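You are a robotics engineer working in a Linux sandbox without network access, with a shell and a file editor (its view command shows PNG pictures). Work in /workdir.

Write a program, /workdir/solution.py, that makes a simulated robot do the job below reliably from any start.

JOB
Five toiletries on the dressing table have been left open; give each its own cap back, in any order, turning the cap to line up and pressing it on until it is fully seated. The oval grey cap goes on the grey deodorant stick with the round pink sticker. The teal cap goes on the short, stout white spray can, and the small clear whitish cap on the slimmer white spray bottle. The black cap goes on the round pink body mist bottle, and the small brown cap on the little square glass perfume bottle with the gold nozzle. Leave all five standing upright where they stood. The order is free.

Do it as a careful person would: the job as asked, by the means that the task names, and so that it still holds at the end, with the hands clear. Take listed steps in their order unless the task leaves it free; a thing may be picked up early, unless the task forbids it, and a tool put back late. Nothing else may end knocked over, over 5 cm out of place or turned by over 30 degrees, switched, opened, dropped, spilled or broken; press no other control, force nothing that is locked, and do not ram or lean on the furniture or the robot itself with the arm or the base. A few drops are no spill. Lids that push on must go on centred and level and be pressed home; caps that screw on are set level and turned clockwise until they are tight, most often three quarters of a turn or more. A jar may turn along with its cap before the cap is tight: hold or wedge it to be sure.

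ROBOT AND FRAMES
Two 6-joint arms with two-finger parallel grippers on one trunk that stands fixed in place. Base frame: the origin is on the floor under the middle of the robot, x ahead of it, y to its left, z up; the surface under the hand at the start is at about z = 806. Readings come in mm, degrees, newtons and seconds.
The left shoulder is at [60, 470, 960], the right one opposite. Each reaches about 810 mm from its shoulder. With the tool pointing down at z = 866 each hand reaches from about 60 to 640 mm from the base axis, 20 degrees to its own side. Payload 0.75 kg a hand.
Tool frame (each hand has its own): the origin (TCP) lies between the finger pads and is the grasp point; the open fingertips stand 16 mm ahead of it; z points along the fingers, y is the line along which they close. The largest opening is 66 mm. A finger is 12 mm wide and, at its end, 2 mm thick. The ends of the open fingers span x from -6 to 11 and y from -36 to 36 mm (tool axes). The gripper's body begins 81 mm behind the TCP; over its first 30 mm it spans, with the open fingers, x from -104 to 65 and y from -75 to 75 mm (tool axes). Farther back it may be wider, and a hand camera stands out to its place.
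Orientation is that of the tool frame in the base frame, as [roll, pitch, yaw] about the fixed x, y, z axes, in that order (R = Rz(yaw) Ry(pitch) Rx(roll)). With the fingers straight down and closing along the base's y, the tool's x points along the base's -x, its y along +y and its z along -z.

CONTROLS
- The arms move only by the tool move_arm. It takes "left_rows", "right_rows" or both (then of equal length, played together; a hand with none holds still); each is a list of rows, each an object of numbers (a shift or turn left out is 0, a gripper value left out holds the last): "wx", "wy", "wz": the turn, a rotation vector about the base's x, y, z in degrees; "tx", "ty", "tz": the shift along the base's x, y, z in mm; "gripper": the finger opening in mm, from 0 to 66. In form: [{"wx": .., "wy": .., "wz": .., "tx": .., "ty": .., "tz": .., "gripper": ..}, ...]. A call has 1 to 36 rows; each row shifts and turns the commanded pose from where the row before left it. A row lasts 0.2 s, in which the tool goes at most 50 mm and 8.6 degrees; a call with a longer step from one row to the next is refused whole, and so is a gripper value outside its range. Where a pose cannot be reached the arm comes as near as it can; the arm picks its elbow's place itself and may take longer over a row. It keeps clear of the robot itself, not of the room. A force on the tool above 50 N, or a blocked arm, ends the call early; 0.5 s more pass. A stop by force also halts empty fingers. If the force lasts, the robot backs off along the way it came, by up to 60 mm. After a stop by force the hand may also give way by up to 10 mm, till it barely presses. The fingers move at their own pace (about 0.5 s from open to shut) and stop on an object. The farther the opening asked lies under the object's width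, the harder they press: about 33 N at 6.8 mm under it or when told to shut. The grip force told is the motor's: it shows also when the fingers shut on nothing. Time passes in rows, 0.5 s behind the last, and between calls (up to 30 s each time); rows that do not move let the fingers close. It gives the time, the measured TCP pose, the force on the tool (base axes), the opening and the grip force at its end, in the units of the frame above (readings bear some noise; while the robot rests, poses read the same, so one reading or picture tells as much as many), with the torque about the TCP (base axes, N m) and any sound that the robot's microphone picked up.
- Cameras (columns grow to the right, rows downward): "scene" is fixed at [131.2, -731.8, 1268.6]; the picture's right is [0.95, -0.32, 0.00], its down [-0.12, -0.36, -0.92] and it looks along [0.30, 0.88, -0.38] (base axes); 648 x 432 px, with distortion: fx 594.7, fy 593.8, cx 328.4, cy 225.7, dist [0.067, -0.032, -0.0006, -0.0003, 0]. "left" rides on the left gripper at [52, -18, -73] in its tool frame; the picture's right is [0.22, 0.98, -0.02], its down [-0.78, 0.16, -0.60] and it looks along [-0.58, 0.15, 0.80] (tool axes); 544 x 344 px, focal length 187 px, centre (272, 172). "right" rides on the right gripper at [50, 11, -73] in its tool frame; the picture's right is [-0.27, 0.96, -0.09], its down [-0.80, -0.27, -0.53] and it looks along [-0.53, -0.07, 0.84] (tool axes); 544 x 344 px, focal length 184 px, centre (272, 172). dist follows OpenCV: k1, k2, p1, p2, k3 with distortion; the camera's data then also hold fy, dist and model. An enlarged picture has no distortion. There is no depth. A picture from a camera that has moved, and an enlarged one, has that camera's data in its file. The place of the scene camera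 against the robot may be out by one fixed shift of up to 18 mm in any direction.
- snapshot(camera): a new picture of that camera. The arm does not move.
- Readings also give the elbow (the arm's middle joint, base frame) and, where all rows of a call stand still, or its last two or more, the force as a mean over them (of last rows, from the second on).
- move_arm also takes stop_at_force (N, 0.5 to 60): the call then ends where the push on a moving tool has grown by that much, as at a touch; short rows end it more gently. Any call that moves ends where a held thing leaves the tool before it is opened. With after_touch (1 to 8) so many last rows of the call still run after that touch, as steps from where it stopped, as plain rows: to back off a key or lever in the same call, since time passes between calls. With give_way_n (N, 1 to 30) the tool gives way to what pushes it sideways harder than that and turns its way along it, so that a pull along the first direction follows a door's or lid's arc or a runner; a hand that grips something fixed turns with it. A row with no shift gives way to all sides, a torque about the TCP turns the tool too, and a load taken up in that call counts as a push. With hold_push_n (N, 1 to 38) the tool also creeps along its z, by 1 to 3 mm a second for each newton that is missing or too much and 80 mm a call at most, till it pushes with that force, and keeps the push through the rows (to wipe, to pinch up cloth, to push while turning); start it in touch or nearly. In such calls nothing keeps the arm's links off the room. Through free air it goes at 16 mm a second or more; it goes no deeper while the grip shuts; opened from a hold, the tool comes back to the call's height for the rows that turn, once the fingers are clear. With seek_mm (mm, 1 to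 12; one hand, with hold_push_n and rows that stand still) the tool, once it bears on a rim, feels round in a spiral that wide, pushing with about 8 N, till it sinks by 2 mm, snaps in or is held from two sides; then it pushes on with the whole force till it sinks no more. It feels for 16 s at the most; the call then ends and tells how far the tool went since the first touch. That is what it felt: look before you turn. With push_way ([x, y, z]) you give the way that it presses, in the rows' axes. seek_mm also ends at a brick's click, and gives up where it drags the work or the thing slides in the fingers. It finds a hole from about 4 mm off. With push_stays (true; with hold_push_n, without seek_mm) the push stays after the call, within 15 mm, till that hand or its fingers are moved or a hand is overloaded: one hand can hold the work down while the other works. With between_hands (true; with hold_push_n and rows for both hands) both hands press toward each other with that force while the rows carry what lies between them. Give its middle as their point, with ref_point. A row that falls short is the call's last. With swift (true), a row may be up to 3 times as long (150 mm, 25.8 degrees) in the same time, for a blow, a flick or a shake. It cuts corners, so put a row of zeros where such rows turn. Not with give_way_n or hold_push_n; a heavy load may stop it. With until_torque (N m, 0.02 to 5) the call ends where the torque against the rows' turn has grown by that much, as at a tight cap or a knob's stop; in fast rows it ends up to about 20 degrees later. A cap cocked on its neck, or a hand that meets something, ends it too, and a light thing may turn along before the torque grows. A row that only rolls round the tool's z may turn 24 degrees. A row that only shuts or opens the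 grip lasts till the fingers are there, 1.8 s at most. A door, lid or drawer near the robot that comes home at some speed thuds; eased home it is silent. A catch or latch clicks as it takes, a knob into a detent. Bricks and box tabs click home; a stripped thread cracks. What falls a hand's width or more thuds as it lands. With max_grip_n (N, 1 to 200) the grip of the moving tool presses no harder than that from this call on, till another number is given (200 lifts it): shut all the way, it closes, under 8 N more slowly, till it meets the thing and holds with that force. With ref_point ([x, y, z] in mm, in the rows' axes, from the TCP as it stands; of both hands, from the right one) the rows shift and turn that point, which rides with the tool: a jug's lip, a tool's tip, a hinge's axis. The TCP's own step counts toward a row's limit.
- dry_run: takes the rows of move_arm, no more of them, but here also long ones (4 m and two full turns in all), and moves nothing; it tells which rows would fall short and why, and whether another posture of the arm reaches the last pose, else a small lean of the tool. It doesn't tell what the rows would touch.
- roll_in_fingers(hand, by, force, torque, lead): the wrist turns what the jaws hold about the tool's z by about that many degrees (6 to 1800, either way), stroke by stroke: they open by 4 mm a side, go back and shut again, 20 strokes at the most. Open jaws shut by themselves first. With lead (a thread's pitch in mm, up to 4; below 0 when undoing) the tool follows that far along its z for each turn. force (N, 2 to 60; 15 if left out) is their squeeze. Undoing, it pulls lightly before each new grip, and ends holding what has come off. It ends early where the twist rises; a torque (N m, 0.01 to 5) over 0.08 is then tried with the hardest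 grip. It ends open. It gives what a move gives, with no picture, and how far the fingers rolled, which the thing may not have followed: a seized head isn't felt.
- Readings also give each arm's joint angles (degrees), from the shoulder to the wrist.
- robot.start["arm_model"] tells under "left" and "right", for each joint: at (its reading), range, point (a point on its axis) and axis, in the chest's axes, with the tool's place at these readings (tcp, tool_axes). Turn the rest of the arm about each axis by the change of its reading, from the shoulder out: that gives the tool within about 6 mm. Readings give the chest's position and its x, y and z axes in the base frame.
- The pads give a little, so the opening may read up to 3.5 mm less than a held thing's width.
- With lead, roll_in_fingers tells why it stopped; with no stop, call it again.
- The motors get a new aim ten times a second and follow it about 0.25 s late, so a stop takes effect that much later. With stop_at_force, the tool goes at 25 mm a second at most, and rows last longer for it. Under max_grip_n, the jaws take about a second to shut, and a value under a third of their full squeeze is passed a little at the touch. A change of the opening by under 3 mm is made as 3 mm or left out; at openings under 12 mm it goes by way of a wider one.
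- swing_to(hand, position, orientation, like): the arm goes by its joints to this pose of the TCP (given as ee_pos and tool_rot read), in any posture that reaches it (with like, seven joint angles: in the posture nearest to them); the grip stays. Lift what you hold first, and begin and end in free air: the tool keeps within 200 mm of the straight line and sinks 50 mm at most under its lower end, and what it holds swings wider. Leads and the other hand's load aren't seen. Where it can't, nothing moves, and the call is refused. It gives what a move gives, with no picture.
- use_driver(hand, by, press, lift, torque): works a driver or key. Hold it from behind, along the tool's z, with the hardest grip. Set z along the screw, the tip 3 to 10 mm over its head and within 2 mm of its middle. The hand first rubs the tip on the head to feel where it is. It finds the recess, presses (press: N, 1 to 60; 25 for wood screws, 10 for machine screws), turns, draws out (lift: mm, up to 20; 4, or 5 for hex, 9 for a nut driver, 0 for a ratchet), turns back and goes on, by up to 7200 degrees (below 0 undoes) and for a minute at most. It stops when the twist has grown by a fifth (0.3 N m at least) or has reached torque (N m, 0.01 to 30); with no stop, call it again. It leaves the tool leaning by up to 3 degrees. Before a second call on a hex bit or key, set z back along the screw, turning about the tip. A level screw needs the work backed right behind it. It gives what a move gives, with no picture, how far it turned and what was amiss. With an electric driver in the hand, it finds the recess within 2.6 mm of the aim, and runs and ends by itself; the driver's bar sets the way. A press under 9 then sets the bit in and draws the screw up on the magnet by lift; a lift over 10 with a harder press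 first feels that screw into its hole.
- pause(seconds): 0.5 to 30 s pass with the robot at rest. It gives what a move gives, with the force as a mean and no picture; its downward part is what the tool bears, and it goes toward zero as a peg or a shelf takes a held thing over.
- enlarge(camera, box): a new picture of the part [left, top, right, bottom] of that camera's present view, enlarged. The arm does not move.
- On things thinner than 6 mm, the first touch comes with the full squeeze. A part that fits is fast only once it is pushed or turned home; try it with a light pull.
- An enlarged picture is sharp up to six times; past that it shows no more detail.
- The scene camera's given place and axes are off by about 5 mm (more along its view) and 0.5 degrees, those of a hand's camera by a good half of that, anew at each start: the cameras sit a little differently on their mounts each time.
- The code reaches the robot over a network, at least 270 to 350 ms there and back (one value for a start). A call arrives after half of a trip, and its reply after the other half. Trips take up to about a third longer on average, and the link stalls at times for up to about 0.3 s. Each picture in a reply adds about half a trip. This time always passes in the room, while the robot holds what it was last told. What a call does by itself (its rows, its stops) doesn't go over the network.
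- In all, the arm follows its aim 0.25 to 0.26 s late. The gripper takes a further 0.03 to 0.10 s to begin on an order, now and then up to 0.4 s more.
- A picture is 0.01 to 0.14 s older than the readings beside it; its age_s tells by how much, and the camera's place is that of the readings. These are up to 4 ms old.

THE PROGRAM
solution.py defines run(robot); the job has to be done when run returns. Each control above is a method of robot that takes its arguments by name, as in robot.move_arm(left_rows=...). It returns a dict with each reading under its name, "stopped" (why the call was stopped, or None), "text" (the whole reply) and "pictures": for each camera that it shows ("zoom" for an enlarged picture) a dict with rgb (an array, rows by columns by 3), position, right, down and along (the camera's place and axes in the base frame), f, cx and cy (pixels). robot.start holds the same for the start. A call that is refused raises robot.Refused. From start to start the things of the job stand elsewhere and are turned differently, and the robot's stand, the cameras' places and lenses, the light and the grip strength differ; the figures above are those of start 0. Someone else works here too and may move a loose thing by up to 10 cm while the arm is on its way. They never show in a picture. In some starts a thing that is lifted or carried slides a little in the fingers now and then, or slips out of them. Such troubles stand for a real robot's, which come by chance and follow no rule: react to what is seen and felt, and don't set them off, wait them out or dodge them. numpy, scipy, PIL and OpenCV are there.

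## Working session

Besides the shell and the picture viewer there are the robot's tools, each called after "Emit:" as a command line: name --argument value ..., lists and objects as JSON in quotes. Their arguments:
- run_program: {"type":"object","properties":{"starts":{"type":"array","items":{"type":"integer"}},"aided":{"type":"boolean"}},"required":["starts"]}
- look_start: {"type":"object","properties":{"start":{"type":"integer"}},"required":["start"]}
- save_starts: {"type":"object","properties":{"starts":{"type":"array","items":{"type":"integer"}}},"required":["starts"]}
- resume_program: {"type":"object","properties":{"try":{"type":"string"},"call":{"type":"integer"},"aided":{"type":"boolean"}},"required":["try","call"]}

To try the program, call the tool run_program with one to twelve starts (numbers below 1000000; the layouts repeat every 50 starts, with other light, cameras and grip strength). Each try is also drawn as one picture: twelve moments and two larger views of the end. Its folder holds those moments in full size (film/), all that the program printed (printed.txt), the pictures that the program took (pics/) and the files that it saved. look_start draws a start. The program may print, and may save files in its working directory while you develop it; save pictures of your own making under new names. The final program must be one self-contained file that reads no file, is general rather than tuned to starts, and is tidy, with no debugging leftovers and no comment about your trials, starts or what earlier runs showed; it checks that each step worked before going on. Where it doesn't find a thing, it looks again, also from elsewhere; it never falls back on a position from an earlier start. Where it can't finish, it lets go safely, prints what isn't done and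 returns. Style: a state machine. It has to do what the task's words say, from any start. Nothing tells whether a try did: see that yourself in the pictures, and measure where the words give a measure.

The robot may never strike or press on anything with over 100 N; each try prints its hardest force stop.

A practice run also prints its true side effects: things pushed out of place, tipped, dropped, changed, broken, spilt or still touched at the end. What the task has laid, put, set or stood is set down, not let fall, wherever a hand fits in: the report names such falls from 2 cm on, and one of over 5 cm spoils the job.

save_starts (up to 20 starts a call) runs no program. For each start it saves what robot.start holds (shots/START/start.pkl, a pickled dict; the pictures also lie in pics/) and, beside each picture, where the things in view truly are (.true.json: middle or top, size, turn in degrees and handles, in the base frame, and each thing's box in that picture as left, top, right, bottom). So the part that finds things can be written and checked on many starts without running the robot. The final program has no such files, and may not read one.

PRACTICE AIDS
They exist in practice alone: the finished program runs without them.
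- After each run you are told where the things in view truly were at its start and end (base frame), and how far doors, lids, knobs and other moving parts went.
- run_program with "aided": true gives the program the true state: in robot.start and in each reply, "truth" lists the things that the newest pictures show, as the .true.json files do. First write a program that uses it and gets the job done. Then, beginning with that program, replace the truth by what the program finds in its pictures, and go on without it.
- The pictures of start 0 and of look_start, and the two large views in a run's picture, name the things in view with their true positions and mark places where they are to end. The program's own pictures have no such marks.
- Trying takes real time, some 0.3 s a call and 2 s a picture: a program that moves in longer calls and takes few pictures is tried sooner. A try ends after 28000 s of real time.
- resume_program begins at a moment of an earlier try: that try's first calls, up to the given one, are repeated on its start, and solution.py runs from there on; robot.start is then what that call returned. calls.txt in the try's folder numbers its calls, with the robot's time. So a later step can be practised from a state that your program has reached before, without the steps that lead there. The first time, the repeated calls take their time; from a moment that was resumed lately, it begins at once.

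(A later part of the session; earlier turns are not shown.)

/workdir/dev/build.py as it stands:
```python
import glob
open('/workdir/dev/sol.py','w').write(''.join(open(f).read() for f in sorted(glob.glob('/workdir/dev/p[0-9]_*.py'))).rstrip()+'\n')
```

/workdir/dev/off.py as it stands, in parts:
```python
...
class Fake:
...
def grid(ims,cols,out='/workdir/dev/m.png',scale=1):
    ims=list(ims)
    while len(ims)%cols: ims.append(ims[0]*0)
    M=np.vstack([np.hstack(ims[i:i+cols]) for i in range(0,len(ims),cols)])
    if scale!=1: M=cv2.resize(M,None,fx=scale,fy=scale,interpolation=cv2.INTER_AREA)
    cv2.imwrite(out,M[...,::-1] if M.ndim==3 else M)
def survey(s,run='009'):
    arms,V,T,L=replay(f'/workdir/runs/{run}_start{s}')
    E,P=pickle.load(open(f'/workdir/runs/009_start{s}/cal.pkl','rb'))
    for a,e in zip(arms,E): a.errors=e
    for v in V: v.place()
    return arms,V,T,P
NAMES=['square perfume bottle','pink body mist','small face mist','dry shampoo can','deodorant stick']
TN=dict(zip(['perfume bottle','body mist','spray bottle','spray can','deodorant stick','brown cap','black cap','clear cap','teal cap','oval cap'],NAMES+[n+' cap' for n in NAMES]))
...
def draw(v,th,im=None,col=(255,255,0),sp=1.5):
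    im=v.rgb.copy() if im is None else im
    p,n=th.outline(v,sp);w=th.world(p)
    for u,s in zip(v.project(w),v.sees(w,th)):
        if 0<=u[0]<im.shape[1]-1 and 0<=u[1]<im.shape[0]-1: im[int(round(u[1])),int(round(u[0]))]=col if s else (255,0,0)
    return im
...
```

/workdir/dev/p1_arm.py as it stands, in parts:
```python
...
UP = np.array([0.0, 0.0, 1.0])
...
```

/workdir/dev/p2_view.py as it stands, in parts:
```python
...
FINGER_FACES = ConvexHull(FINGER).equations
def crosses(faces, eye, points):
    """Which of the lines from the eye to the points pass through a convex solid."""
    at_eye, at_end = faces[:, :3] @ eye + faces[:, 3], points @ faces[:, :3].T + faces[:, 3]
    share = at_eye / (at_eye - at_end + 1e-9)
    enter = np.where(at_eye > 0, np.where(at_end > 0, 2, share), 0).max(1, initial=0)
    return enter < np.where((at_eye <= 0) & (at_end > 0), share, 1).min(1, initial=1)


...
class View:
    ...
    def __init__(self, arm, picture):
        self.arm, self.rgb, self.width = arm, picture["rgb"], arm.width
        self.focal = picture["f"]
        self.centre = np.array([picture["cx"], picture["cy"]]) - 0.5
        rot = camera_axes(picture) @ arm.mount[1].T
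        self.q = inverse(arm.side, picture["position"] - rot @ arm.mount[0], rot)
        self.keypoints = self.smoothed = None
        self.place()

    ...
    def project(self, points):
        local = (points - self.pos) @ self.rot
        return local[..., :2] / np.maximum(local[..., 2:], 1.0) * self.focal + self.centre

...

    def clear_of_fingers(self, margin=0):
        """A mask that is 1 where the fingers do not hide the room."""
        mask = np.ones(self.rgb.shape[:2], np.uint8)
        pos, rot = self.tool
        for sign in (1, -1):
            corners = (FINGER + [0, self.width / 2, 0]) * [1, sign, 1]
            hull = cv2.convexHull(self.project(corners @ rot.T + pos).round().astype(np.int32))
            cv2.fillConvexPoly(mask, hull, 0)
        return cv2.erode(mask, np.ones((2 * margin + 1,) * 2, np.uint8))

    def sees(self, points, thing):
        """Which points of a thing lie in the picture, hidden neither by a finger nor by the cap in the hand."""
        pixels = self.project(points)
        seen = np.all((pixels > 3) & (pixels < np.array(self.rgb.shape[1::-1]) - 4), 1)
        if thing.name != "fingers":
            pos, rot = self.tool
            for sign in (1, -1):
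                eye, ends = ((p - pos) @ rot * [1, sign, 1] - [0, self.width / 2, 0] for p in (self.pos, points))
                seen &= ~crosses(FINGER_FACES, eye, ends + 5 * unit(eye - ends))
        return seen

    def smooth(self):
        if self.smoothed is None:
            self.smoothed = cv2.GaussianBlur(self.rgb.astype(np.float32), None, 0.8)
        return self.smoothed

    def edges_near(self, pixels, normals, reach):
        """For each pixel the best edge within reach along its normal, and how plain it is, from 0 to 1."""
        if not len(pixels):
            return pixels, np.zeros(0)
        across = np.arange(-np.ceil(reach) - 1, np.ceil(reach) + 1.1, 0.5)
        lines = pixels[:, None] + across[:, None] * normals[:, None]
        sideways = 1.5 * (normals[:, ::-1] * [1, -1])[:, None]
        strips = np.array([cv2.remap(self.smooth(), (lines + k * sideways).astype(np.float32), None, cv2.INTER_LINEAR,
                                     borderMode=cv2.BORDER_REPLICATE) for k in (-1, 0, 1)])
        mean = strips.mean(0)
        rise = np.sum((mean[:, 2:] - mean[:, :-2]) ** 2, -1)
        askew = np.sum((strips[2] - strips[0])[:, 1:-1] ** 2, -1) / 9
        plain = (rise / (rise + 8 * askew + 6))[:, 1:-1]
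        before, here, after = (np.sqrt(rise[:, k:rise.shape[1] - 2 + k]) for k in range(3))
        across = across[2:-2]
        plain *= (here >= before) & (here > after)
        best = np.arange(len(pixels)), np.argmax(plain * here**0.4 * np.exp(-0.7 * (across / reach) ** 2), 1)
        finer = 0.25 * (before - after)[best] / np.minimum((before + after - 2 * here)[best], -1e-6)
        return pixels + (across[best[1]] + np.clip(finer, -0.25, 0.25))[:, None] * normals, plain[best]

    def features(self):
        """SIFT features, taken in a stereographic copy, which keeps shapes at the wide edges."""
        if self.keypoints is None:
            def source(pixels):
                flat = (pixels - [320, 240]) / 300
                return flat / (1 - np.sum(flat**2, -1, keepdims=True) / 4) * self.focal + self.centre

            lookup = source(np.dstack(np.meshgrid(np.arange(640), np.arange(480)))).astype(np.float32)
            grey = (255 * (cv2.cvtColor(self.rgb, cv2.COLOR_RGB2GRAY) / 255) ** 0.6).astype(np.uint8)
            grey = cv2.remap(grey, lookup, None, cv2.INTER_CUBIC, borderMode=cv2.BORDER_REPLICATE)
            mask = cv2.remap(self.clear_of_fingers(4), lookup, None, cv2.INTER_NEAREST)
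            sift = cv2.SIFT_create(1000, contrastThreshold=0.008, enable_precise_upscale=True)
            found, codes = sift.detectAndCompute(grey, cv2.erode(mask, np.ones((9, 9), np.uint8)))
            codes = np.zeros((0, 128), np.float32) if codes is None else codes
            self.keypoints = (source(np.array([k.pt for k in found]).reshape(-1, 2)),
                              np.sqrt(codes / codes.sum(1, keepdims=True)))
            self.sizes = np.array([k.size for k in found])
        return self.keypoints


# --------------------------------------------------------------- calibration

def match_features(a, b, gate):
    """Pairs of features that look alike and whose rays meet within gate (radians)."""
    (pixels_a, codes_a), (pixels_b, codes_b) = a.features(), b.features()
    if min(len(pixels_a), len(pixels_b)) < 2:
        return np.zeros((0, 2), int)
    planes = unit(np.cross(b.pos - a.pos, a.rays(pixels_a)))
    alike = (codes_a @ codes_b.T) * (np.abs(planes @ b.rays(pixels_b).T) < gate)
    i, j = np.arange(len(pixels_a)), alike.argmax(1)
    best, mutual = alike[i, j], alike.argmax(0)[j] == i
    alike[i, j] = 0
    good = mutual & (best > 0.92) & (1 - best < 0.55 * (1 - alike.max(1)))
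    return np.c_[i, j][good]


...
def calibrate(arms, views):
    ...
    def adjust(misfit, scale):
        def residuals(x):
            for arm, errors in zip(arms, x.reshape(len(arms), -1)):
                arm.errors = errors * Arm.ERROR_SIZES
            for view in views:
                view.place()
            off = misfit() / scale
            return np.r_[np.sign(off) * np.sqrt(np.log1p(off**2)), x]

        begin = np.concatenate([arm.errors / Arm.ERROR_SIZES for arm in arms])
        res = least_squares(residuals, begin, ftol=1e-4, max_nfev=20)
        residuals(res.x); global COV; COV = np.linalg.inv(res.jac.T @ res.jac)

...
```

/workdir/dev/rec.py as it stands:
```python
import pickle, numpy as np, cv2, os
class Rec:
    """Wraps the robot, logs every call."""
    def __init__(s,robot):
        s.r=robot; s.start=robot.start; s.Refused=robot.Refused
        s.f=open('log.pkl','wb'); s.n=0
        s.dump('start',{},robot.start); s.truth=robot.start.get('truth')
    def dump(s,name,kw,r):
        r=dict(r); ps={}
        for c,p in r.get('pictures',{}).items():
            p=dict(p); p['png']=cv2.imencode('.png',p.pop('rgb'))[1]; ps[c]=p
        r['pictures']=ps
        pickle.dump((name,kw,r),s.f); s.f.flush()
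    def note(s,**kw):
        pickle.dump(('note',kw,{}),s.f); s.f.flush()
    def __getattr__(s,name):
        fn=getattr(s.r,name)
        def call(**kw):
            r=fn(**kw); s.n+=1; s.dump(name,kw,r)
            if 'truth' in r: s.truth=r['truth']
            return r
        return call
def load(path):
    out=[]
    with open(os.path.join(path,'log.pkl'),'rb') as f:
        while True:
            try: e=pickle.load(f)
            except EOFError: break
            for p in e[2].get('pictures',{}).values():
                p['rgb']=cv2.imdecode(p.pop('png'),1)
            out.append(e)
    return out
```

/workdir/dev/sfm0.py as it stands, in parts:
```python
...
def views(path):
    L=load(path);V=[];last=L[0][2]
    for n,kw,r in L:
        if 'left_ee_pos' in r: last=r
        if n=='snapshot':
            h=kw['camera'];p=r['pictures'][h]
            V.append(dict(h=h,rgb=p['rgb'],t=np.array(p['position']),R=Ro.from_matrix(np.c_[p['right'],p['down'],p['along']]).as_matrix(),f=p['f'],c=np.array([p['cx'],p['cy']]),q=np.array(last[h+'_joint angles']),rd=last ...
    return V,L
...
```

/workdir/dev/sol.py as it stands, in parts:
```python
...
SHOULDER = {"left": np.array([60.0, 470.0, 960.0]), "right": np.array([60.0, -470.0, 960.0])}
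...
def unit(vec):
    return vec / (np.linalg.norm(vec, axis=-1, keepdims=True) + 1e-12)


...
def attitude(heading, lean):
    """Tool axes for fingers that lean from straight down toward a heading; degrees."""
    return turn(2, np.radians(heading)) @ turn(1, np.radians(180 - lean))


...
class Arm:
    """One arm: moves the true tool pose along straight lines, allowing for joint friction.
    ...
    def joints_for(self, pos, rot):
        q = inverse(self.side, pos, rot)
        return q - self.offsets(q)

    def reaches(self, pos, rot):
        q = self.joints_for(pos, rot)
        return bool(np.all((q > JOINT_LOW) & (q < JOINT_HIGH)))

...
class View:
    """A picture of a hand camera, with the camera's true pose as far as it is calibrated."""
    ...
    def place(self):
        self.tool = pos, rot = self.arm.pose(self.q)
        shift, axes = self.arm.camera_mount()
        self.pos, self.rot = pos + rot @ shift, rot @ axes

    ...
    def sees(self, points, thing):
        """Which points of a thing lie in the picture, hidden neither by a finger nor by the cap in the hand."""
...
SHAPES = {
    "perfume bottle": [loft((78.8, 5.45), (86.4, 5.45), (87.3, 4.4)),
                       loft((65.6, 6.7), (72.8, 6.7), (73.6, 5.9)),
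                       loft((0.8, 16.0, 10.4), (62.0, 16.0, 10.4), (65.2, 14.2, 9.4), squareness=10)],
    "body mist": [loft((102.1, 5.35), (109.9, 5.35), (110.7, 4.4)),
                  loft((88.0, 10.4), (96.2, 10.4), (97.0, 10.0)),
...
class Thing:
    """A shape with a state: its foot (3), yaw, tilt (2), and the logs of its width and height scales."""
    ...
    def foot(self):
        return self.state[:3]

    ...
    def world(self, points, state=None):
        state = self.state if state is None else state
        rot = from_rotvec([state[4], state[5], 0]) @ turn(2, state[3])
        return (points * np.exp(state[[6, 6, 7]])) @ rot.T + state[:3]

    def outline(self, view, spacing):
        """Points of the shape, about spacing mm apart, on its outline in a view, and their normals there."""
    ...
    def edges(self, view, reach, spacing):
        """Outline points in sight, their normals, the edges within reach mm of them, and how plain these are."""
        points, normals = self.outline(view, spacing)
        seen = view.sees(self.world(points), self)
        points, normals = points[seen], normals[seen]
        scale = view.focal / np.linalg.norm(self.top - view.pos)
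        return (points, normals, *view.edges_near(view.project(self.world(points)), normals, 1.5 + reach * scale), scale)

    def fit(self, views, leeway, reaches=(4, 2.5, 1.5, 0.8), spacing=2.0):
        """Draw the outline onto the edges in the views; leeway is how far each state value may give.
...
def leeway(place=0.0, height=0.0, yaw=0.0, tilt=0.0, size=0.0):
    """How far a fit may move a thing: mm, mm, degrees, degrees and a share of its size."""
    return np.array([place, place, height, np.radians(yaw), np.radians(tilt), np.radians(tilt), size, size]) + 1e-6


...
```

```bash
cd /workdir; cat runs/014_start2/solution.py; echo ------; cat runs/009_start2/solution.py; echo -----; cat runs/015_start2/solution.py; cat dev/t11.py; ls runs | tail -20; ls runs/014_start2
```

```text
import sys; sys.path.insert(0,'/workdir/dev')
from xp import *
NAMES=['square perfume bottle','pink body mist','small face mist','dry shampoo can','deodorant stick']
def run(robot):
    x=X(robot);z0=x.z0;H=z0+185
    def park(a):
        p=np.array([280,420,z0+240.]) if a.side=='left' else np.array([270,-320,z0+240.])
        if np.linalg.norm(a.pose()[0]-p)>30: a.travel(p,attitude(bearing(a,p),0))
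    for a in x.arms.values(): park(a)
    for name in NAMES:
      try:
        cap=x.T[name+' cap'];b=x.T[name];oval=name==NAMES[4]
        cols=lambda skip:np.array([[*t['centre'][:2],t['foot_top_z'][1]+(14 if n in NAMES else 0),min(35,max(t['size'][:2])/2)] for n,t in x.T.items() if 'size' in t and n not in skip])
        g=np.r_[cap['centre'][:2],z0+19];top=np.r_[b['centre'][:2],b['foot_top_z'][1]];w=cap['size'][1]+18
        opts=[]
        for a in x.arms.values():
            for lean in range(0,51,5):
                c1,h1=best_heading(a,g,H,lean,w,cols([name+' cap']),cap['yaw'] if oval else None,0.3)
                c2,h2=best_heading(a,top+[0,0,5],H,lean,w,cols([name,name+' cap']),b['yaw'] if oval else None)
                opts.append((c1+c2+((lean-15)/25)**2,a.side,lean,h1,h2,c1,c2))
        _,side,lean,h1,h2,_,_=min(opts);a=x.arms[side];print(name,cap['size'],b['size'],side,np.array(min(opts)[2:]))
        park(x.arms['left' if side=='right' else 'right'])
        R=attitude(h1,lean);p=g-R@PINCH
        a.travel(np.r_[p[:2],H],R,grip=w);x.zoom(side,g,70)
        a.move(p+[0,0,40],R);x.zoom(side,g,70);e=a.pose()[0]-p
        a.move(p,R,pace=10);print(' pick err',e,a.pose()[0]-p,np.degrees(a.q));x.zoom(side,g,70)
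        a.grip(0);x.zoom(side,g,70);print(' width',a.width)
        HS=[]
        def held():
            x.zoom(side,a.pose()[0]-[0,0,15],80);x.upd();HS.append(a.pose()[1].T@(np.array(x.T[name+' cap']['centre'])-[0,0,cap['size'][2]/2]-a.pose()[0]));return np.mean(HS[-5:],0)
        a.move(np.r_[p[:2],H],R);h=held();print(' ',x.show(name+' cap'),a.width);HS=[]
        if oval: h2+=((b['yaw']-h2)-(x.T[name+' cap']['yaw']-h1)+90)%180-90
        R=attitude(h2,lean);b0=0 if oval else 14
        a.travel(np.r_[(top-R@h)[:2],H],R);h=held()
        a.move(top+[0,0,b0+28]-R@h,R);h=held()
        a.move(top+[0,0,b0+13]-R@h,R,pace=5);h=held()
        def rep(tag):
            x.zoom(side,a.pose()[0]-[0,0,20],80)
            print(' ',tag,a.pose()[0]+a.pose()[1]@h-top,a.force,a.width,x.show(name,name+' cap').replace('.0',''),a.heard or '')
        for dz in (9,6,3):
            a.edge_to(top+[0,0,b0+dz]-R@h,R);h=held();print('  hover',a.pose()[0]+a.pose()[1]@h-top,h)
        z=b0+3;f0=a.force[2]
        while z>-35:
            z-=3;a.edge_to(top+[0,0,z]-R@h,R);e=a.pose()[0]+a.pose()[1]@h-top;print('  z',z,e,a.force,a.heard or '')
            if e[2]-z>3: break
        rep('touch');zt=a.pose()[0][2]
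        for F in range(4,26,3):
            a.edge_to(np.r_[(top-R@h)[:2],a.pose()[0][2]],R,F);rep(f'F{F}')
            if a.pose()[0][2]<zt-10: break
        a.relax();rep('relax');p=a.pose()[0]
        a.move(p+[0,0,8],R,pace=4);rep('pull')
        a.move(p,R,pace=4);rep('down');a.relax()
        a.grip(w);rep('open')
        a.move(np.r_[p[:2],H],R);x.zoom(side,top,90);print('  end',x.show(name,name+' cap'),x.T[name+' cap']['foot_top_z'][0]-top[2])
      except Trouble as e:
        print('TROUBLE',e);a.grip(60);a.move(np.r_[a.pose()[0][:2],H],a.pose()[1])
------
import numpy as np, sys, time
sys.path.insert(0,'/workdir/dev')
from rec import Rec
from sol import *
np.set_printoptions(precision=2,suppress=True,linewidth=200)
def T(robot,name):
    for t in robot.truth:
        if t['name']==name: return t
def run(robot):
    robot=Rec(robot)
    sys.stdout=open('out.txt','w',1)
    z0=T(robot,'pink body mist')['foot_top_z'][0]
    arms=[Arm(robot,s) for s in ('left','right')]
    zs=min(a.pose()[0][2] for a in arms)
    def go(a,x,y,z,hd,ln):
        sg=1 if a.side=='left' else -1
        p=np.array([x,sg*y,z],float);R=attitude(sg*hd,ln)
        while not a.reaches(p,R) or a.joints_for(p,R)[2]<np.radians(40): p[:2]+=5*unit(SHOULDER[a.side][:2]-p[:2])
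        a.move(p,R)
        robot.note(side=a.side,want=a.joints_for(p,R),q=a.q,cmd=inverse(a.side,*a.aim),way=a.way)
        print(a.side,p,a.pose()[0]-p,np.degrees(a.bias),a.force)
        return a.look()
    V=[]
    for a in arms: V.append(go(a,320,290,zs,0,10))
    for a in arms:
        for x,y,hd,ln in [(400,270,0,0),(390,200,-45,0),(370,130,-10,0),(340,60,-20,25),(300,130,10,20),(330,190,45,5),(290,220,0,25),(310,290,-50,20)]:
            V.append(go(a,x,y,zs,hd,ln))
    for a in arms:
        for x,y,hd,ln in [(400,300,-65,10),(410,210,-20,10),(400,110,-20,15),(370,30,-15,25),(300,80,0,25),(300,180,0,25),(330,250,35,15),(310,300,0,20)]:
            V.append(go(a,x,y,z0+185,hd,ln))
-----
import sys; sys.path.insert(0,'/workdir/dev')
from xp import *
NAMES=['square perfume bottle','pink body mist','small face mist','dry shampoo can','deodorant stick']
def run(robot):
    x=X(robot);z0=x.z0;H=z0+175
    def park(a):
        p=np.array([280,420,z0+240.]) if a.side=='left' else np.array([270,-320,z0+240.])
        if np.linalg.norm(a.pose()[0]-p)>30: a.travel(p,attitude(bearing(a,p),0))
    for a in x.arms.values(): park(a)
    for a in x.arms.values():
        for name in NAMES+[n+' cap' for n in NAMES]:
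            t=x.T[name];c=np.array(t['centre'])+[0,0,0 if 'cap' in name else 10]
            if (c[1]>0)!=(a.side=='left'): continue
            for sway,back,lean in ((-40,110,20),(0,190,40),(40,110,20)):
                if 'cap' in name: back*=.6;lean*=.5
                h=bearing(a,c)*.5+sway;R=attitude(h,lean);p=np.r_[c[:2]-back*turn(2,np.radians(h))[:2,0],H]
                p[0]=max(p[0],260);p[1]=max(p[1],-330)
                for k in range(60):
                    if not a.reaches(p,R): p[:2]+=5*unit(SHOULDER[a.side][:2]-p[:2])
                if not a.reaches(p,R): continue
                a.travel(p,R);x.r.note(thing=name);x.zoom(a.side,c,70 if 'cap' in name else 125)
        park(a)
from t10 import *
import copy
def tooled(v):
    u=copy.copy(v);u.pos,u.rot=v.arm.mount[0],v.arm.camera_mount()[1];return u
def fb(spec,x,sq,w=66):
    z,xa,xb,yi,yo,Xa,Xb,Yi,Yo=x
    p=np.array([(a,b,z) for a in (xa,xb) for b in (yi,yo)]+[(a,b,-25) for a in (Xa,Xb) for b in (Yi,Yo)])+[0,w/2,0]
    return [p,p*[1,-1,1]]
class F(Wide):
    def outline(s,v,sp):
        p,n=Thing.outline(s,v,sp);k=p[:,2]>-24;return p[k],n[k]
import t10;t10.Wide=F
data=[]
for s in range(35):
    d=pickle.load(open(f'shots/{s}/start.pkl','rb'))
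    for side in ('left','right'):
        a=Arm(Fake(d),side);data.append(([tooled(View(a,d['pictures'][side]))],np.zeros(8)))
E=[]
for s in (2,4,9,11,20,25):
    arms,V,T,P=survey(s)
    for a in arms: data.append(([tooled(v) for v in V[:18] if v.arm is a][:5],np.zeros(8)));E.append(a.errors[10:13])
x,sc,ds=refine('fingers',None,data,builder=fb,prior=2.0,lee=leeway(3,3),reaches=(7,6,5,4,3,2,2,1,1,.7,.7),x0=np.array([16,-6,6,0,2,-18,18,1.5,15.]))
print(x,sc);ds=np.array(ds)[:,:3];print(np.median(ds[:70],0),ds[:70].mean(0),ds[:70].std(0),np.abs(ds).max(0))
for d,e in zip(ds[70:],E): print(-d,e)
ims=[]
for k in (0,1,2,3,4,5,70,71,73):
    th=F('fingers',np.r_[ds[k],np.zeros(5)],fb(0,x,0));ims.append(draw(data[k][0][0],th))
grid(ims,3)
006_start5
006_start7
007_start5
008_start4
009_start11
009_start2
009_start20
009_start25
009_start4
009_start9
010_start2
011_start4
012_start4
013_start0
014_start11
014_start2
014_start4
015_start2
015_start20
015_start25
calls.txt
film
film.png
log.pkl
out.txt
pics
printed.txt
solution.py
```

View /workdir/start0/pics/000_scene.png

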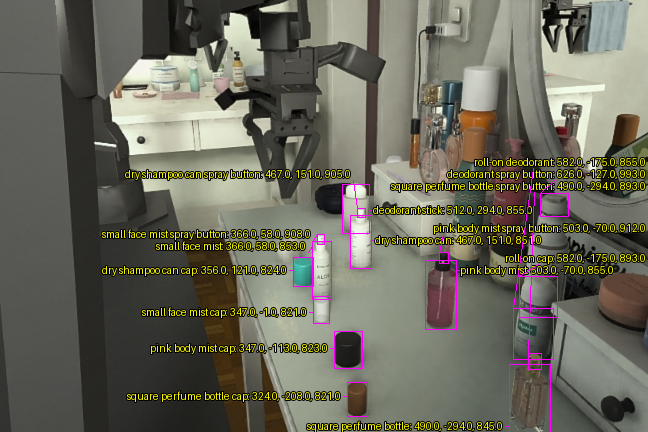

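```bash
cd /workdir; cat > dev/v1.py <<'E'
from off import *
s=int(sys.argv[1]);arms,V,T,P=survey(s)
ims=[]
for k in map(int,sys.argv[2:]):
    v=V[k];im=v.rgb.copy()
    ims.append(im)
grid(ims,3)
E
cd dev; python3 v1.py 20 2 4 5 7 12 13 20 21 23 28 29 31
```

```text
(no output)
```

View /workdir/dev/m.png

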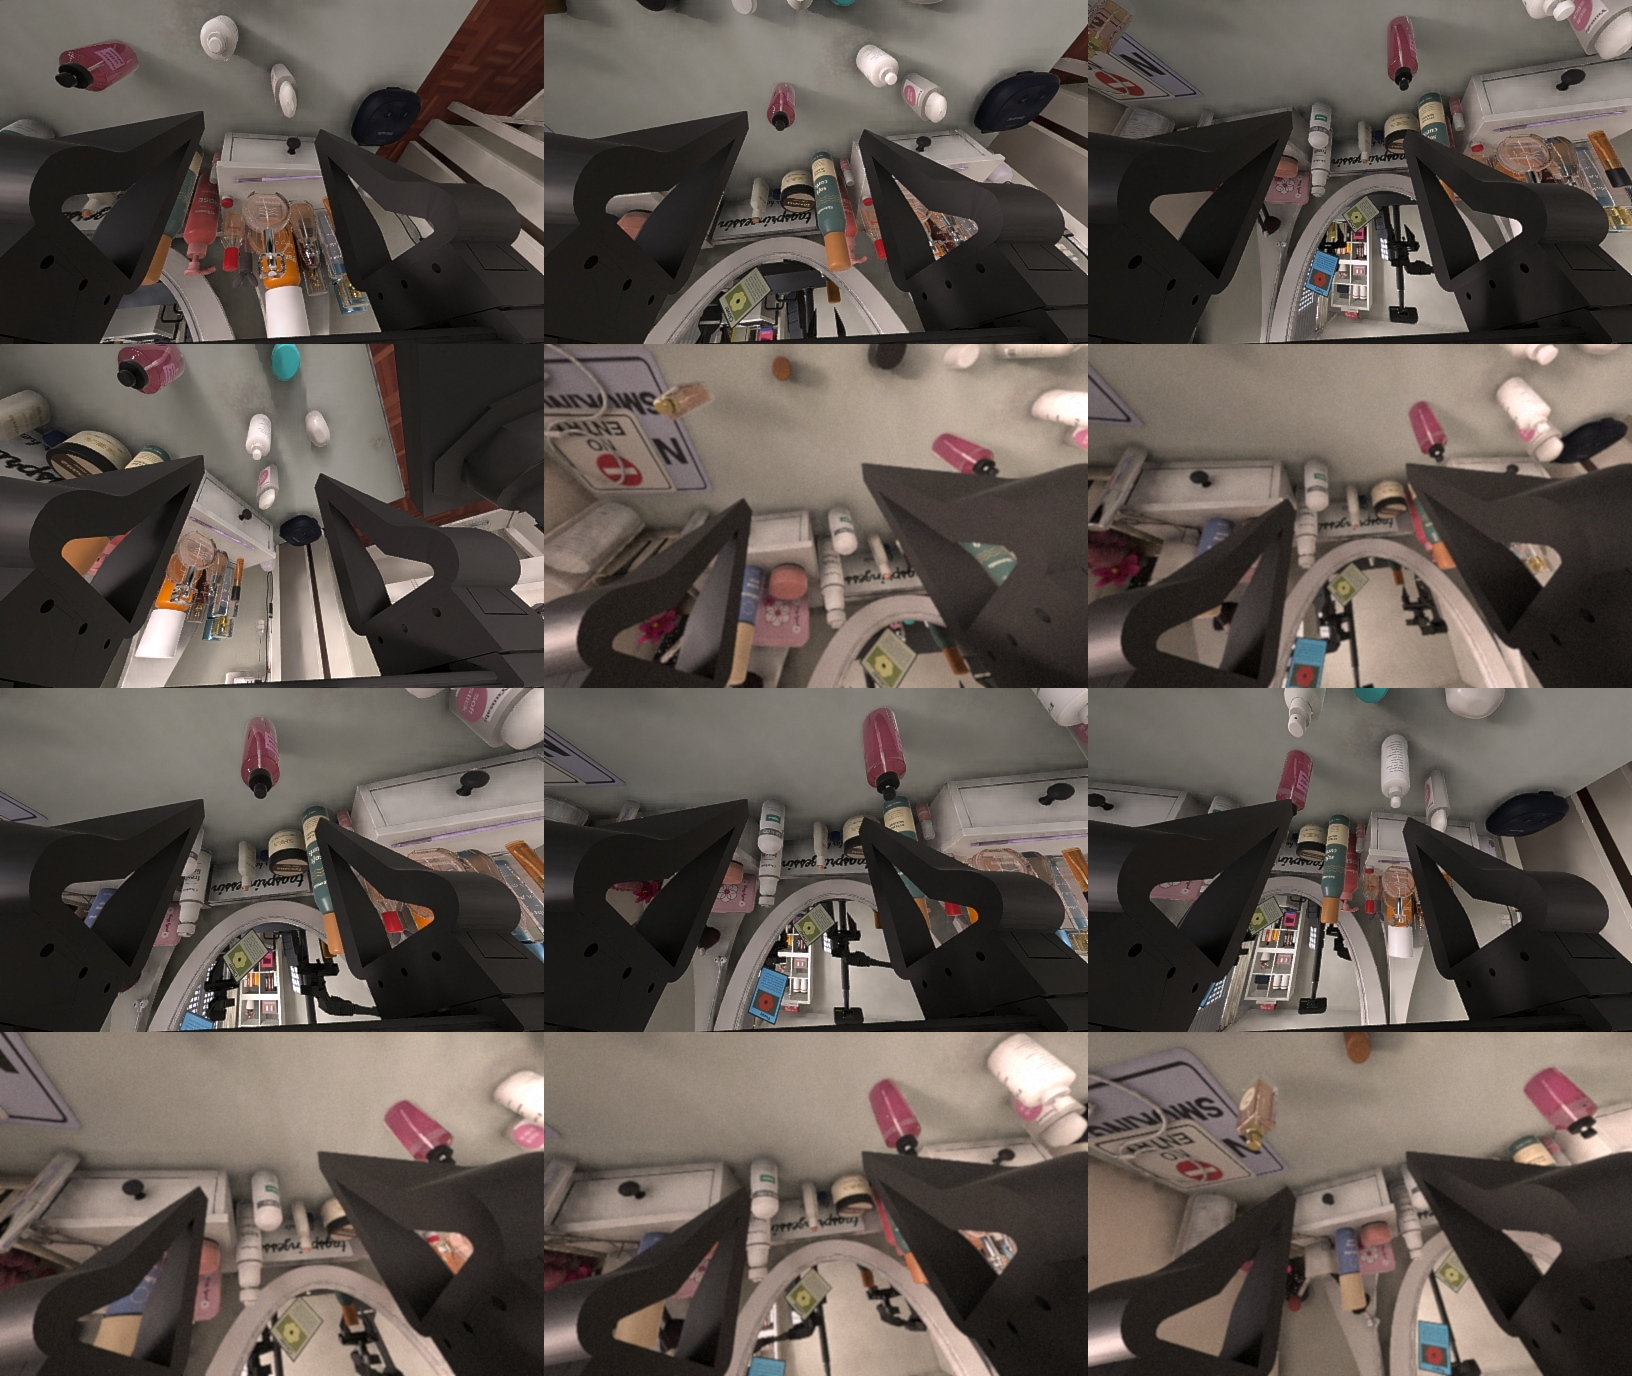

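```bash
cd /workdir/dev; cat > t12.py <<'E'
from off import *
import itertools
L=load('/workdir/runs/014_start2');print({(n,tuple(r.get('pictures',{}))) for n,k,r in L})
G=np.array([(x,y) for x in range(270,631,40) for y in range(-330,471,40) if not (x<430 and y>420)],float)
cases=[]
for s,z0 in ((0,806),(11,876),(3,720),(7,780)):
    d=pickle.load(open(f'/workdir/shots/{s}/start.pkl','rb'));cases.append((z0,[(a:=Arm(Fake(d),side),View(a,d['pictures'][side])) for side in ('left','right')]))
th=Thing('brown cap',np.zeros(8))
def cover(x,y,hd,ln):
    out=[]
    for z0,av in cases:
        M=np.zeros((len(G),2,2))
        for a,v in av:
            sg=1 if a.side=='left' else -1;p=np.array([x,sg*y,z0+200.]);R=attitude(sg*hd,ln)
            for k in range(25):
                if a.reaches(p,R) and a.joints_for(p,R)[2]>np.radians(40): break
                p[:2]+=5*unit(SHOULDER[a.side][:2]-p[:2])
            else: return None
            v.q=a.joints_for(p,R);v.place();ok=np.ones(len(G),bool)
            for dx,dy,dz in ((-20,0,0),(20,0,35),(-15,0,35),(0,20,20),(0,-20,20)): ok&=v.sees(np.c_[G+[dx,dy],np.full(len(G),z0+dz)],th)
            ok2=v.sees(np.c_[G,np.full(len(G),z0+105)],th)
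            d=np.c_[G,np.full(len(G),z0+40)]-v.pos;n=np.linalg.norm(d,axis=1);e=unit(d[:,:2])
            w=ok*(0.4+0.6*ok2)*(250/n)*(0.3+np.minimum(1,np.linalg.norm(d[:,:2],axis=1)/n/0.4))
            M+=w[:,None,None]*(e[:,:,None]*e[:,None]+0.3*np.eye(2))
        out.append(M)
    return np.array(out)
C={}
for k in itertools.product((260,310,360,410),(20,80,140,200,260,320),(-80,-55,-30,-5,20,45,70),(-20,-10,0,10,20)):
    c=cover(*k)
    if c is not None: C[k]=c
def val(M): return -np.mean(1/np.sqrt(np.linalg.det(M+0.7*np.eye(2))))
S=[]
for it in range(8+16):
    if len(S)==8: S.pop(0)
    M=sum(C[k] for k in S) if S else 0
    S.append(max((k for k in C if k not in S),key=lambda k:val(M+C[k])))
M=sum(C[k] for k in S);print(sorted(S),val(M))
print(np.sqrt(np.linalg.det(M)).min(0).round(0).astype(int))
E
time python3 t12.py
```

```text
{('start', ('scene', 'right', 'left')), ('enlarge', ('zoom',)), ('move_arm', ())}
[(260, 200, -80, 10), (260, 260, -80, 10), (260, 320, -80, 10), (260, 320, -80, 20), (260, 320, -55, 0), (260, 320, -55, 10), (310, 320, -80, 10), (410, 320, -80, 10)] -0.17293656401694624
[2 5 6 4 5 4 4 4 4 4 4 4 4 4 5 4 2 1 0 5 6 8 8 6 6 5 5 5 5 5 5 5 7 8 8 5 3 2 6 7 8 7 7 7 5 5 5 5 5 7 7 7 8 8 6 5 3 5 8 8 7 6 6 7 7 5 7 7 6 6 7 7 8 7 5 3 5 7 7 6 6 6 7 8 9 8 7 6 6 6 7 7 7 5 4 3 2 6 6
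 5 6 5 6 6 7 7 7 6 6 6 5 6 6 6 5 3 3 3 5 6 4 6 6 5 5 5 6 6 5 5 6 5 6 5 6 5 3 3 2 5 6 4 4 6 5 4 4 4 4 4 5 5 5 4 4 5 4 2 3 3 4 5 3 3 4 4 4 3 3 3 4 4 4 4 4 5 5 4 3 2 3 3 5 3 3 3 2 2 3 3 3 2 3 3 3 4 4 5
 3 2 2 2]
real	0m14.560s
user	0m14.401s
sys	0m0.216s
```

```bash
cd /workdir/dev; sed -i 's|\*(250/n)\*|*np.minimum(1,(300/n)**3)*|; s|if k not in S)|if all(np.hypot(k[0]-j[0],k[1]-j[1])/100+abs(k[2]-j[2])/70>1 for j in S))|; s|M+0.7\*np.eye|M+1.0*np.eye|' t12.py; sed -i 's|^print(np.sqrt.*|D=np.sqrt(np.linalg.det(M)).min(0).round(0).astype(int)\nfor x in np.unique(G[:,0]): print(x,"".join(map(str,D[G[:,0]==x])))|' t12.py; python3 t12.py
```

```text
{('move_arm', ()), ('start', ('scene', 'right', 'left')), ('enlarge', ('zoom',))}
[(260, 320, -55, 10), (310, 20, -30, 0), (310, 260, -80, 0), (360, 200, -30, -10), (410, 80, 20, -10), (410, 140, -55, 0), (410, 260, 45, -10), (410, 320, -80, 0)] -0.2337003568439647
270.0 1231211223221244211
310.0 2443333344443335431
350.0 4544443332344454421
390.0 4454543444335545432
430.0 434465576655555343321
470.0 334655557556564434221
510.0 223556454554554342321
550.0 222344444444442232211
590.0 212223333333322222211
630.0 112122223222212221111
```

```bash
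cd /workdir/dev; cat > v2.py <<'E'
from off import *
ims=[]
for s in (2,4):
    arms,V,T,P=survey(s,'014')
    g=[k for k in range(1,len(V)) if V[k].width<V[k-1].width-10 and V[k].arm is V[k-1].arm and abs(V[k].tool[0][2]-V[k-1].tool[0][2])<3]
    print(g)
    for k in (g[0],g[2],g[4]) if s==2 else (g[2],): ims+=[V[k+d].rgb for d in (-1,2,4,7)]
grid(ims,4,scale=0.7)
E
python3 v2.py
```

```text
[3, 27, 49, 52, 77, 102]
[3, 28, 50, 53, 78, 103]
```

View /workdir/dev/m.png

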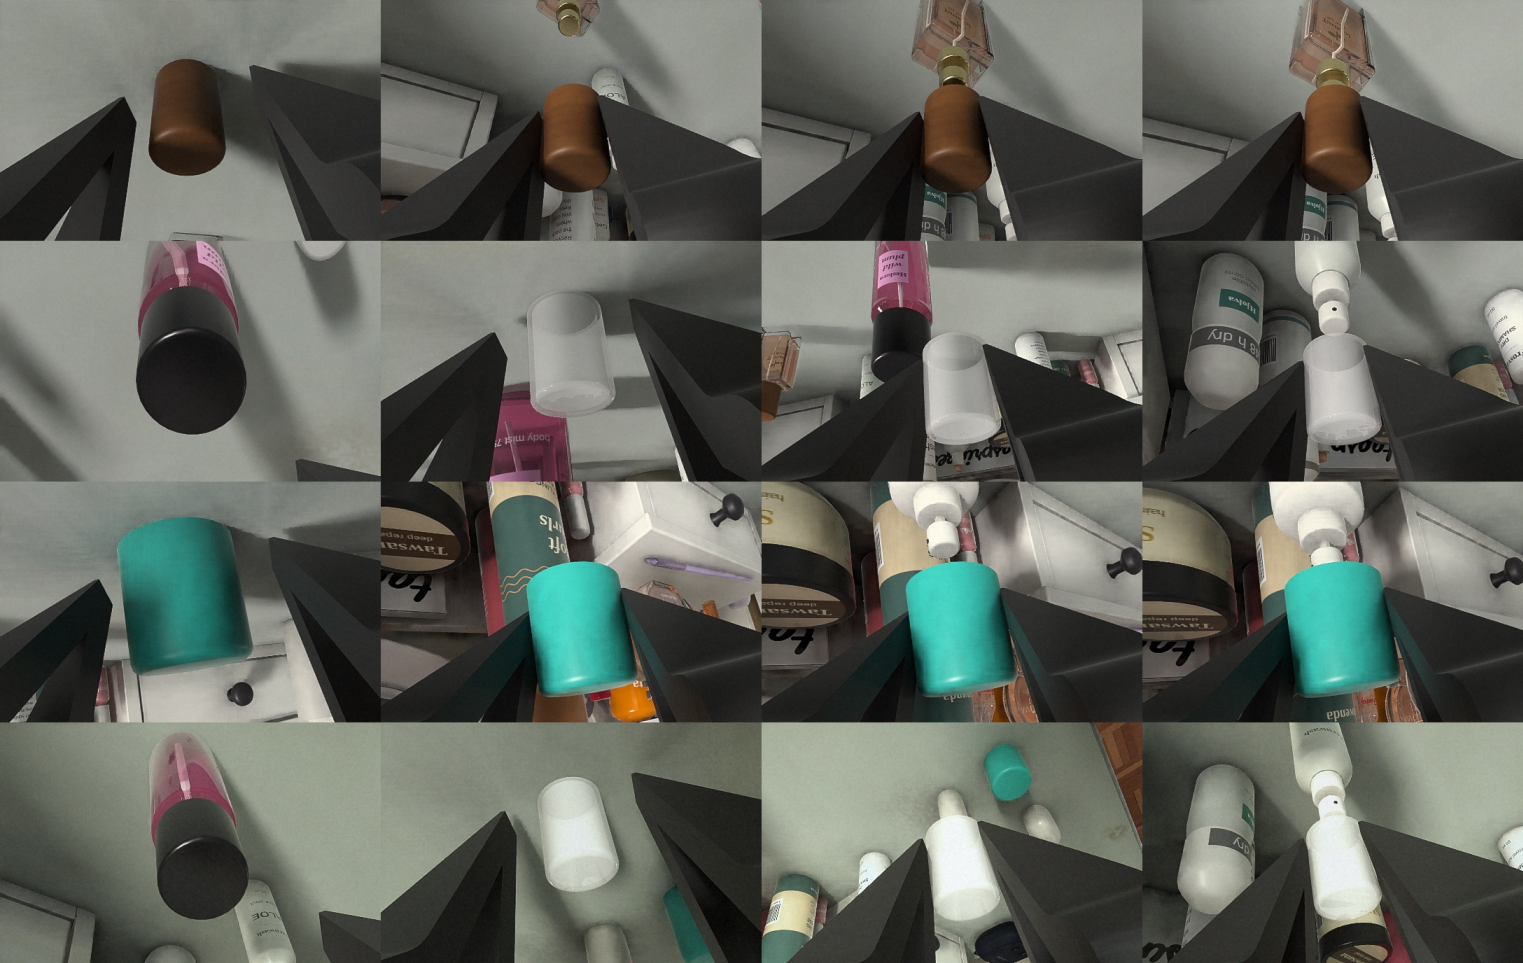

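```bash
cd /workdir/dev; python3 - <<'E'
import re
s=open('p2_view.py').read()
s=s.replace('''        self.keypoints = self.smoothed = None
''','''        self.cover = None
''')
s=s.replace('''    def clear_of_fingers(self, margin=0):
''','''    @cached_property
    def clear(self):
''').replace('np.ones((2 * margin + 1,) * 2, np.uint8))','np.ones((9, 9), np.uint8))')
s=s.replace('''    def sees(self, points, thing):
        """Which points of a thing lie in the picture, hidden neither by a finger nor by the cap in the hand."""
        pixels = self.project(points)
        seen = np.all((pixels > 3) & (pixels < np.array(self.rgb.shape[1::-1]) - 4), 1)
        if thing.name != "fingers":
            pos, rot = self.tool
            for sign in (1, -1):
                eye, ends = ((p - pos) @ rot * [1, sign, 1] - [0, self.width / 2, 0] for p in (self.pos, points))
                seen &= ~crosses(FINGER_FACES, eye, ends + 5 * unit(eye - ends))
        return seen

    def smooth(self):
        if self.smoothed is None:
            self.smoothed = cv2.GaussianBlur(self.rgb.astype(np.float32), None, 0.8)
        return self.smoothed
''','''    def sees(self, points):
        """Which points lie in the picture, hidden neither by a finger nor by the cap in the hand."""
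        pixels = self.project(points)
        seen = np.all((pixels > 3) & (pixels < np.array(self.rgb.shape[1::-1]) - 4), 1)
        pos, rot = self.tool
        for sign in (1, -1):
            eye, ends = ((p - pos) @ rot * [1, sign, 1] - [0, self.width / 2, 0] for p in (self.pos, points))
            seen &= ~crosses(FINGER_FACES, eye, ends + 5 * unit(eye - ends))
        return seen if self.cover is None else seen & ~crosses(self.cover, self.pos, points)

    def read(self, image, points):
        """The values of an image of this view at a table of points; 0 outside it."""
        return cv2.remap(image, self.project(points).astype(np.float32), None, cv2.INTER_NEAREST)

    @cached_property
    def smooth(self):
        return cv2.GaussianBlur(self.rgb.astype(np.float32), None, 0.8)

    @cached_property
    def grain(self):
        """The directions of the edges round each pixel, as the cosine and sine of twice their angle."""
        dx, dy = (cv2.Sobel(self.smooth, -1, k, 1 - k) / 8 for k in (1, 0))
        xx, yy, xy = (dx * dx).sum(2), (dy * dy).sum(2), (dx * dy).sum(2)
        field = np.dstack([xx - yy, 2 * xy]) * (self.clear / (xx + yy + 20))[..., None]
        return cv2.GaussianBlur(field, None, 1.5)
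''').replace('self.smooth()','self.smooth')
a=s.index('    def features(self):');b=s.index('# --------------------------------------------------------------- calibration')
s=s[:a]+'''    @cached_property
    def features(self):
        """SIFT features, taken in a stereographic copy, which keeps shapes at the wide edges."""
        def source(pixels):
            flat = (pixels - [320, 240]) / 300
            return flat / (1 - np.sum(flat**2, -1, keepdims=True) / 4) * self.focal + self.centre

        lookup = source(np.dstack(np.meshgrid(np.arange(640), np.arange(480)))).astype(np.float32)
        grey = (255 * (cv2.cvtColor(self.rgb, cv2.COLOR_RGB2GRAY) / 255) ** 0.6).astype(np.uint8)
        grey = cv2.remap(grey, lookup, None, cv2.INTER_CUBIC, borderMode=cv2.BORDER_REPLICATE)
        mask = cv2.remap(self.clear, lookup, None, cv2.INTER_NEAREST)
        sift = cv2.SIFT_create(1000, contrastThreshold=0.008, enable_precise_upscale=True)
        found, codes = sift.detectAndCompute(grey, cv2.erode(mask, np.ones((9, 9), np.uint8)))
        codes = np.zeros((0, 128), np.float32) if codes is None else codes
        return source(np.array([k.pt for k in found]).reshape(-1, 2)), np.sqrt(codes / codes.sum(1, keepdims=True))


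'''+s[b:]
s=s.replace('.features()','.features').replace('residuals(res.x); global COV; COV = np.linalg.inv(res.jac.T @ res.jac)','residuals(res.x)').replace('''        res = least_squares(residuals, begin, ftol=1e-4, max_nfev=20)
        residuals(res.x)''','''        residuals(least_squares(residuals, begin, ftol=1e-4, max_nfev=20).x)''')
s=re.sub(r'    global DBG.*\n','',s)
open('p2_view.py','w').write(s)
s=open('p1_arm.py').read()
s='from functools import cached_property\n\n'+s
open('p1_arm.py','w').write(s)
E
cat > p4_find.py <<'E'
# ----------------------------------------------------------------- searching

TABLE_AREA = np.array([[240.0, -380.0], [670.0, 520.0]])
YAWS = {"perfume bottle": 4, "deodorant stick": 4, "oval cap": 4}  # turns to try for shapes that are not round


def table_height(views):
    """The height of the level plane on which the fine patterns of the views agree best."""
    patterns = []
    for view in views:
        grey = np.log(cv2.cvtColor(view.rgb, cv2.COLOR_RGB2GRAY).astype(np.float32) + 10)
        fine = cv2.GaussianBlur(grey, None, 1.0) - cv2.GaussianBlur(grey, None, 2.5)
        patterns.append(np.clip(fine / 0.01, -1, 1) * view.clear)
    plane = np.dstack(np.meshgrid(np.arange(240, 500, 2), np.arange(-330, 430, 2), 0.0))
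    heights, agreement = views[0].tool[0][2] - np.arange(150, 470, 2.0), []
    for height in heights:
        laid = np.array([view.read(pattern, plane + height * UP) for view, pattern in zip(views, patterns)])
        own = np.sum(laid**2)
        agreement.append((np.sum(laid.sum(0) ** 2) - own) / (np.sum(np.abs(laid).sum(0) ** 2) - own))
    return heights[np.argmax(agreement)]


def best_views(thing, views, count):
    """The views that show most of a thing, and show it largest."""
    corners = thing.world(np.vstack(thing.parts)[None, ::12])
    shares = [(view.read(view.clear, corners).mean(), view) for view in views]
    shares.sort(key=lambda pair: np.linalg.norm(pair[1].pos - thing.foot) / (pair[0] + 1e-3))
    return [view for share, view in shares if share > 0.6][:count]


def likely_places(name, state, views, area, count):
    """Where in an area, and how turned, a shape's outline runs best with the grain of the views."""
    shifts = np.dstack(np.meshgrid(*[np.arange(-26, 27, 4.0)] * 2, 0)).reshape(-1, 1, 3)
    turns = YAWS.get(name, 1)
    found = []
    for x in np.arange(area[0, 0], area[1, 0], 56) + 28:
        for y in np.arange(area[0, 1], area[1, 1], 56) + 28:
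            thing = Thing(name, np.r_[x, y, state[2:]])
            chosen = best_views(thing, views, 7)
            for thing.state[3] in np.arange(turns if chosen else 0) * np.pi / turns:
                score = np.zeros(len(shifts))
                for view in chosen:
                    points, normals = thing.outline(view, 6.0)
                    doubled = np.c_[normals[:, 0] ** 2 - normals[:, 1] ** 2, 2 * normals.prod(1)]
                    score += np.sum(view.read(view.grain, thing.world(points) + shifts) * doubled, 2).mean(1)
                found.append(np.c_[score / (len(chosen) + 0.5), thing.state + np.pad(shifts[:, 0], ((0, 0), (0, 5)))])
    found, things = np.vstack(found + [np.zeros((0, 9))]), []
    while len(found) and len(things) < count:
        things.append(Thing(name, found[found[:, 0].argmax(), 1:]))
        found = found[np.linalg.norm(found[:, 1:3] - things[-1].foot[:2], axis=1) > 22]
    return things


def tint(thing, views):
    """A thing's brightness, redness and yellowness against the table top round it, as logs of ratios."""
    body = thing.parts[-1]
    inside = thing.world((0.4 * body.mean(0) + 0.6 * body)[None, ::3])
    around = np.dstack(np.meshgrid(np.arange(290, 510, 12), np.arange(-260, 340, 12), thing.foot[2]))
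    ratios = []
    for view in views:
        own, table = (view.read(view.smooth, p)[view.read(view.clear, p) > 0] for p in (inside, around))
        if len(own) > 5 and len(table) > 20:
            ratios.append(np.log((np.median(own, 0) + 8) / (np.median(table, 0) + 8)))
    red, green, blue = np.median(ratios, 0) if ratios else np.zeros(3)
    return np.array([(red + green + blue) / 3, red - green, green - blue])


E
python3 build.py; sed -i 's/v.sees(w,th)/v.sees(w)/' off.py; cat > t13.py <<'E'
from off import *
for s in map(int,sys.argv[1:]):
    arms,V,T,P=survey(s);t0=time.time();z=table_height(V[:18]);print('start',s,z-T[NAMES[1]]['foot_top_z'][0],time.time()-t0)
    for name in SHAPES:
        t0=time.time();C=likely_places(name,np.r_[0,0,z,np.zeros(5)],V,TABLE_AREA,8);t1=time.time()-t0;R=[]
        for k,th in enumerate(C):
            vs=best_views(th,V,8);sh=th.fit(vs,leeway(5,3,30 if name in YAWS else 0,0,0.04))
            d,n=min((np.linalg.norm(np.array(t['centre'][:2])-th.foot[:2]),n) for n,t in T.items() if 'centre' in t and 'button' not in n)
            R.append((sh,k,n==TN[name] and d<8,n[:22] if d<15 else '-',th.state[6:],tint(th,vs)))
        R.sort(key=lambda r:-r[0]);tr=[r for r in R if r[2]];fa=[r for r in R if not r[2]]
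        print(f'{name:16s} {t1:.1f}s',*[f'{r[0]:.2f} #{r[1]} {r[4]} {r[5]}' for r in tr[:1]],'|',*[f'{r[0]:.2f} {r[3]} {r[4]}' for r in fa[:2]])
E
python3 t13.py 20 9
```

```text
start 20 -1.7281260156055396 4.191359519958496Traceback (most recent call last):
  File "/workdir/dev/t13.py", line 7, in <module>
    vs=best_views(th,V,8);sh=th.fit(vs,leeway(5,3,30 if name in YAWS else 0,0,0.04))
                             ~~~~~~^^^^^^^^^^^^^^^^^^^^^^^^^^^^^^^^^^^^^^^^^^^^^^^^^
  File "/workdir/dev/sol.py", line 522, in fit
    found = [self.edges(view, reach, spacing) for view in views]
             ~~~~~~~~~~^^^^^^^^^^^^^^^^^^^^^^
  File "/workdir/dev/sol.py", line 510, in edges
    seen = view.sees(self.world(points), self)
TypeError: View.sees() takes 2 positional arguments but 3 were given
```

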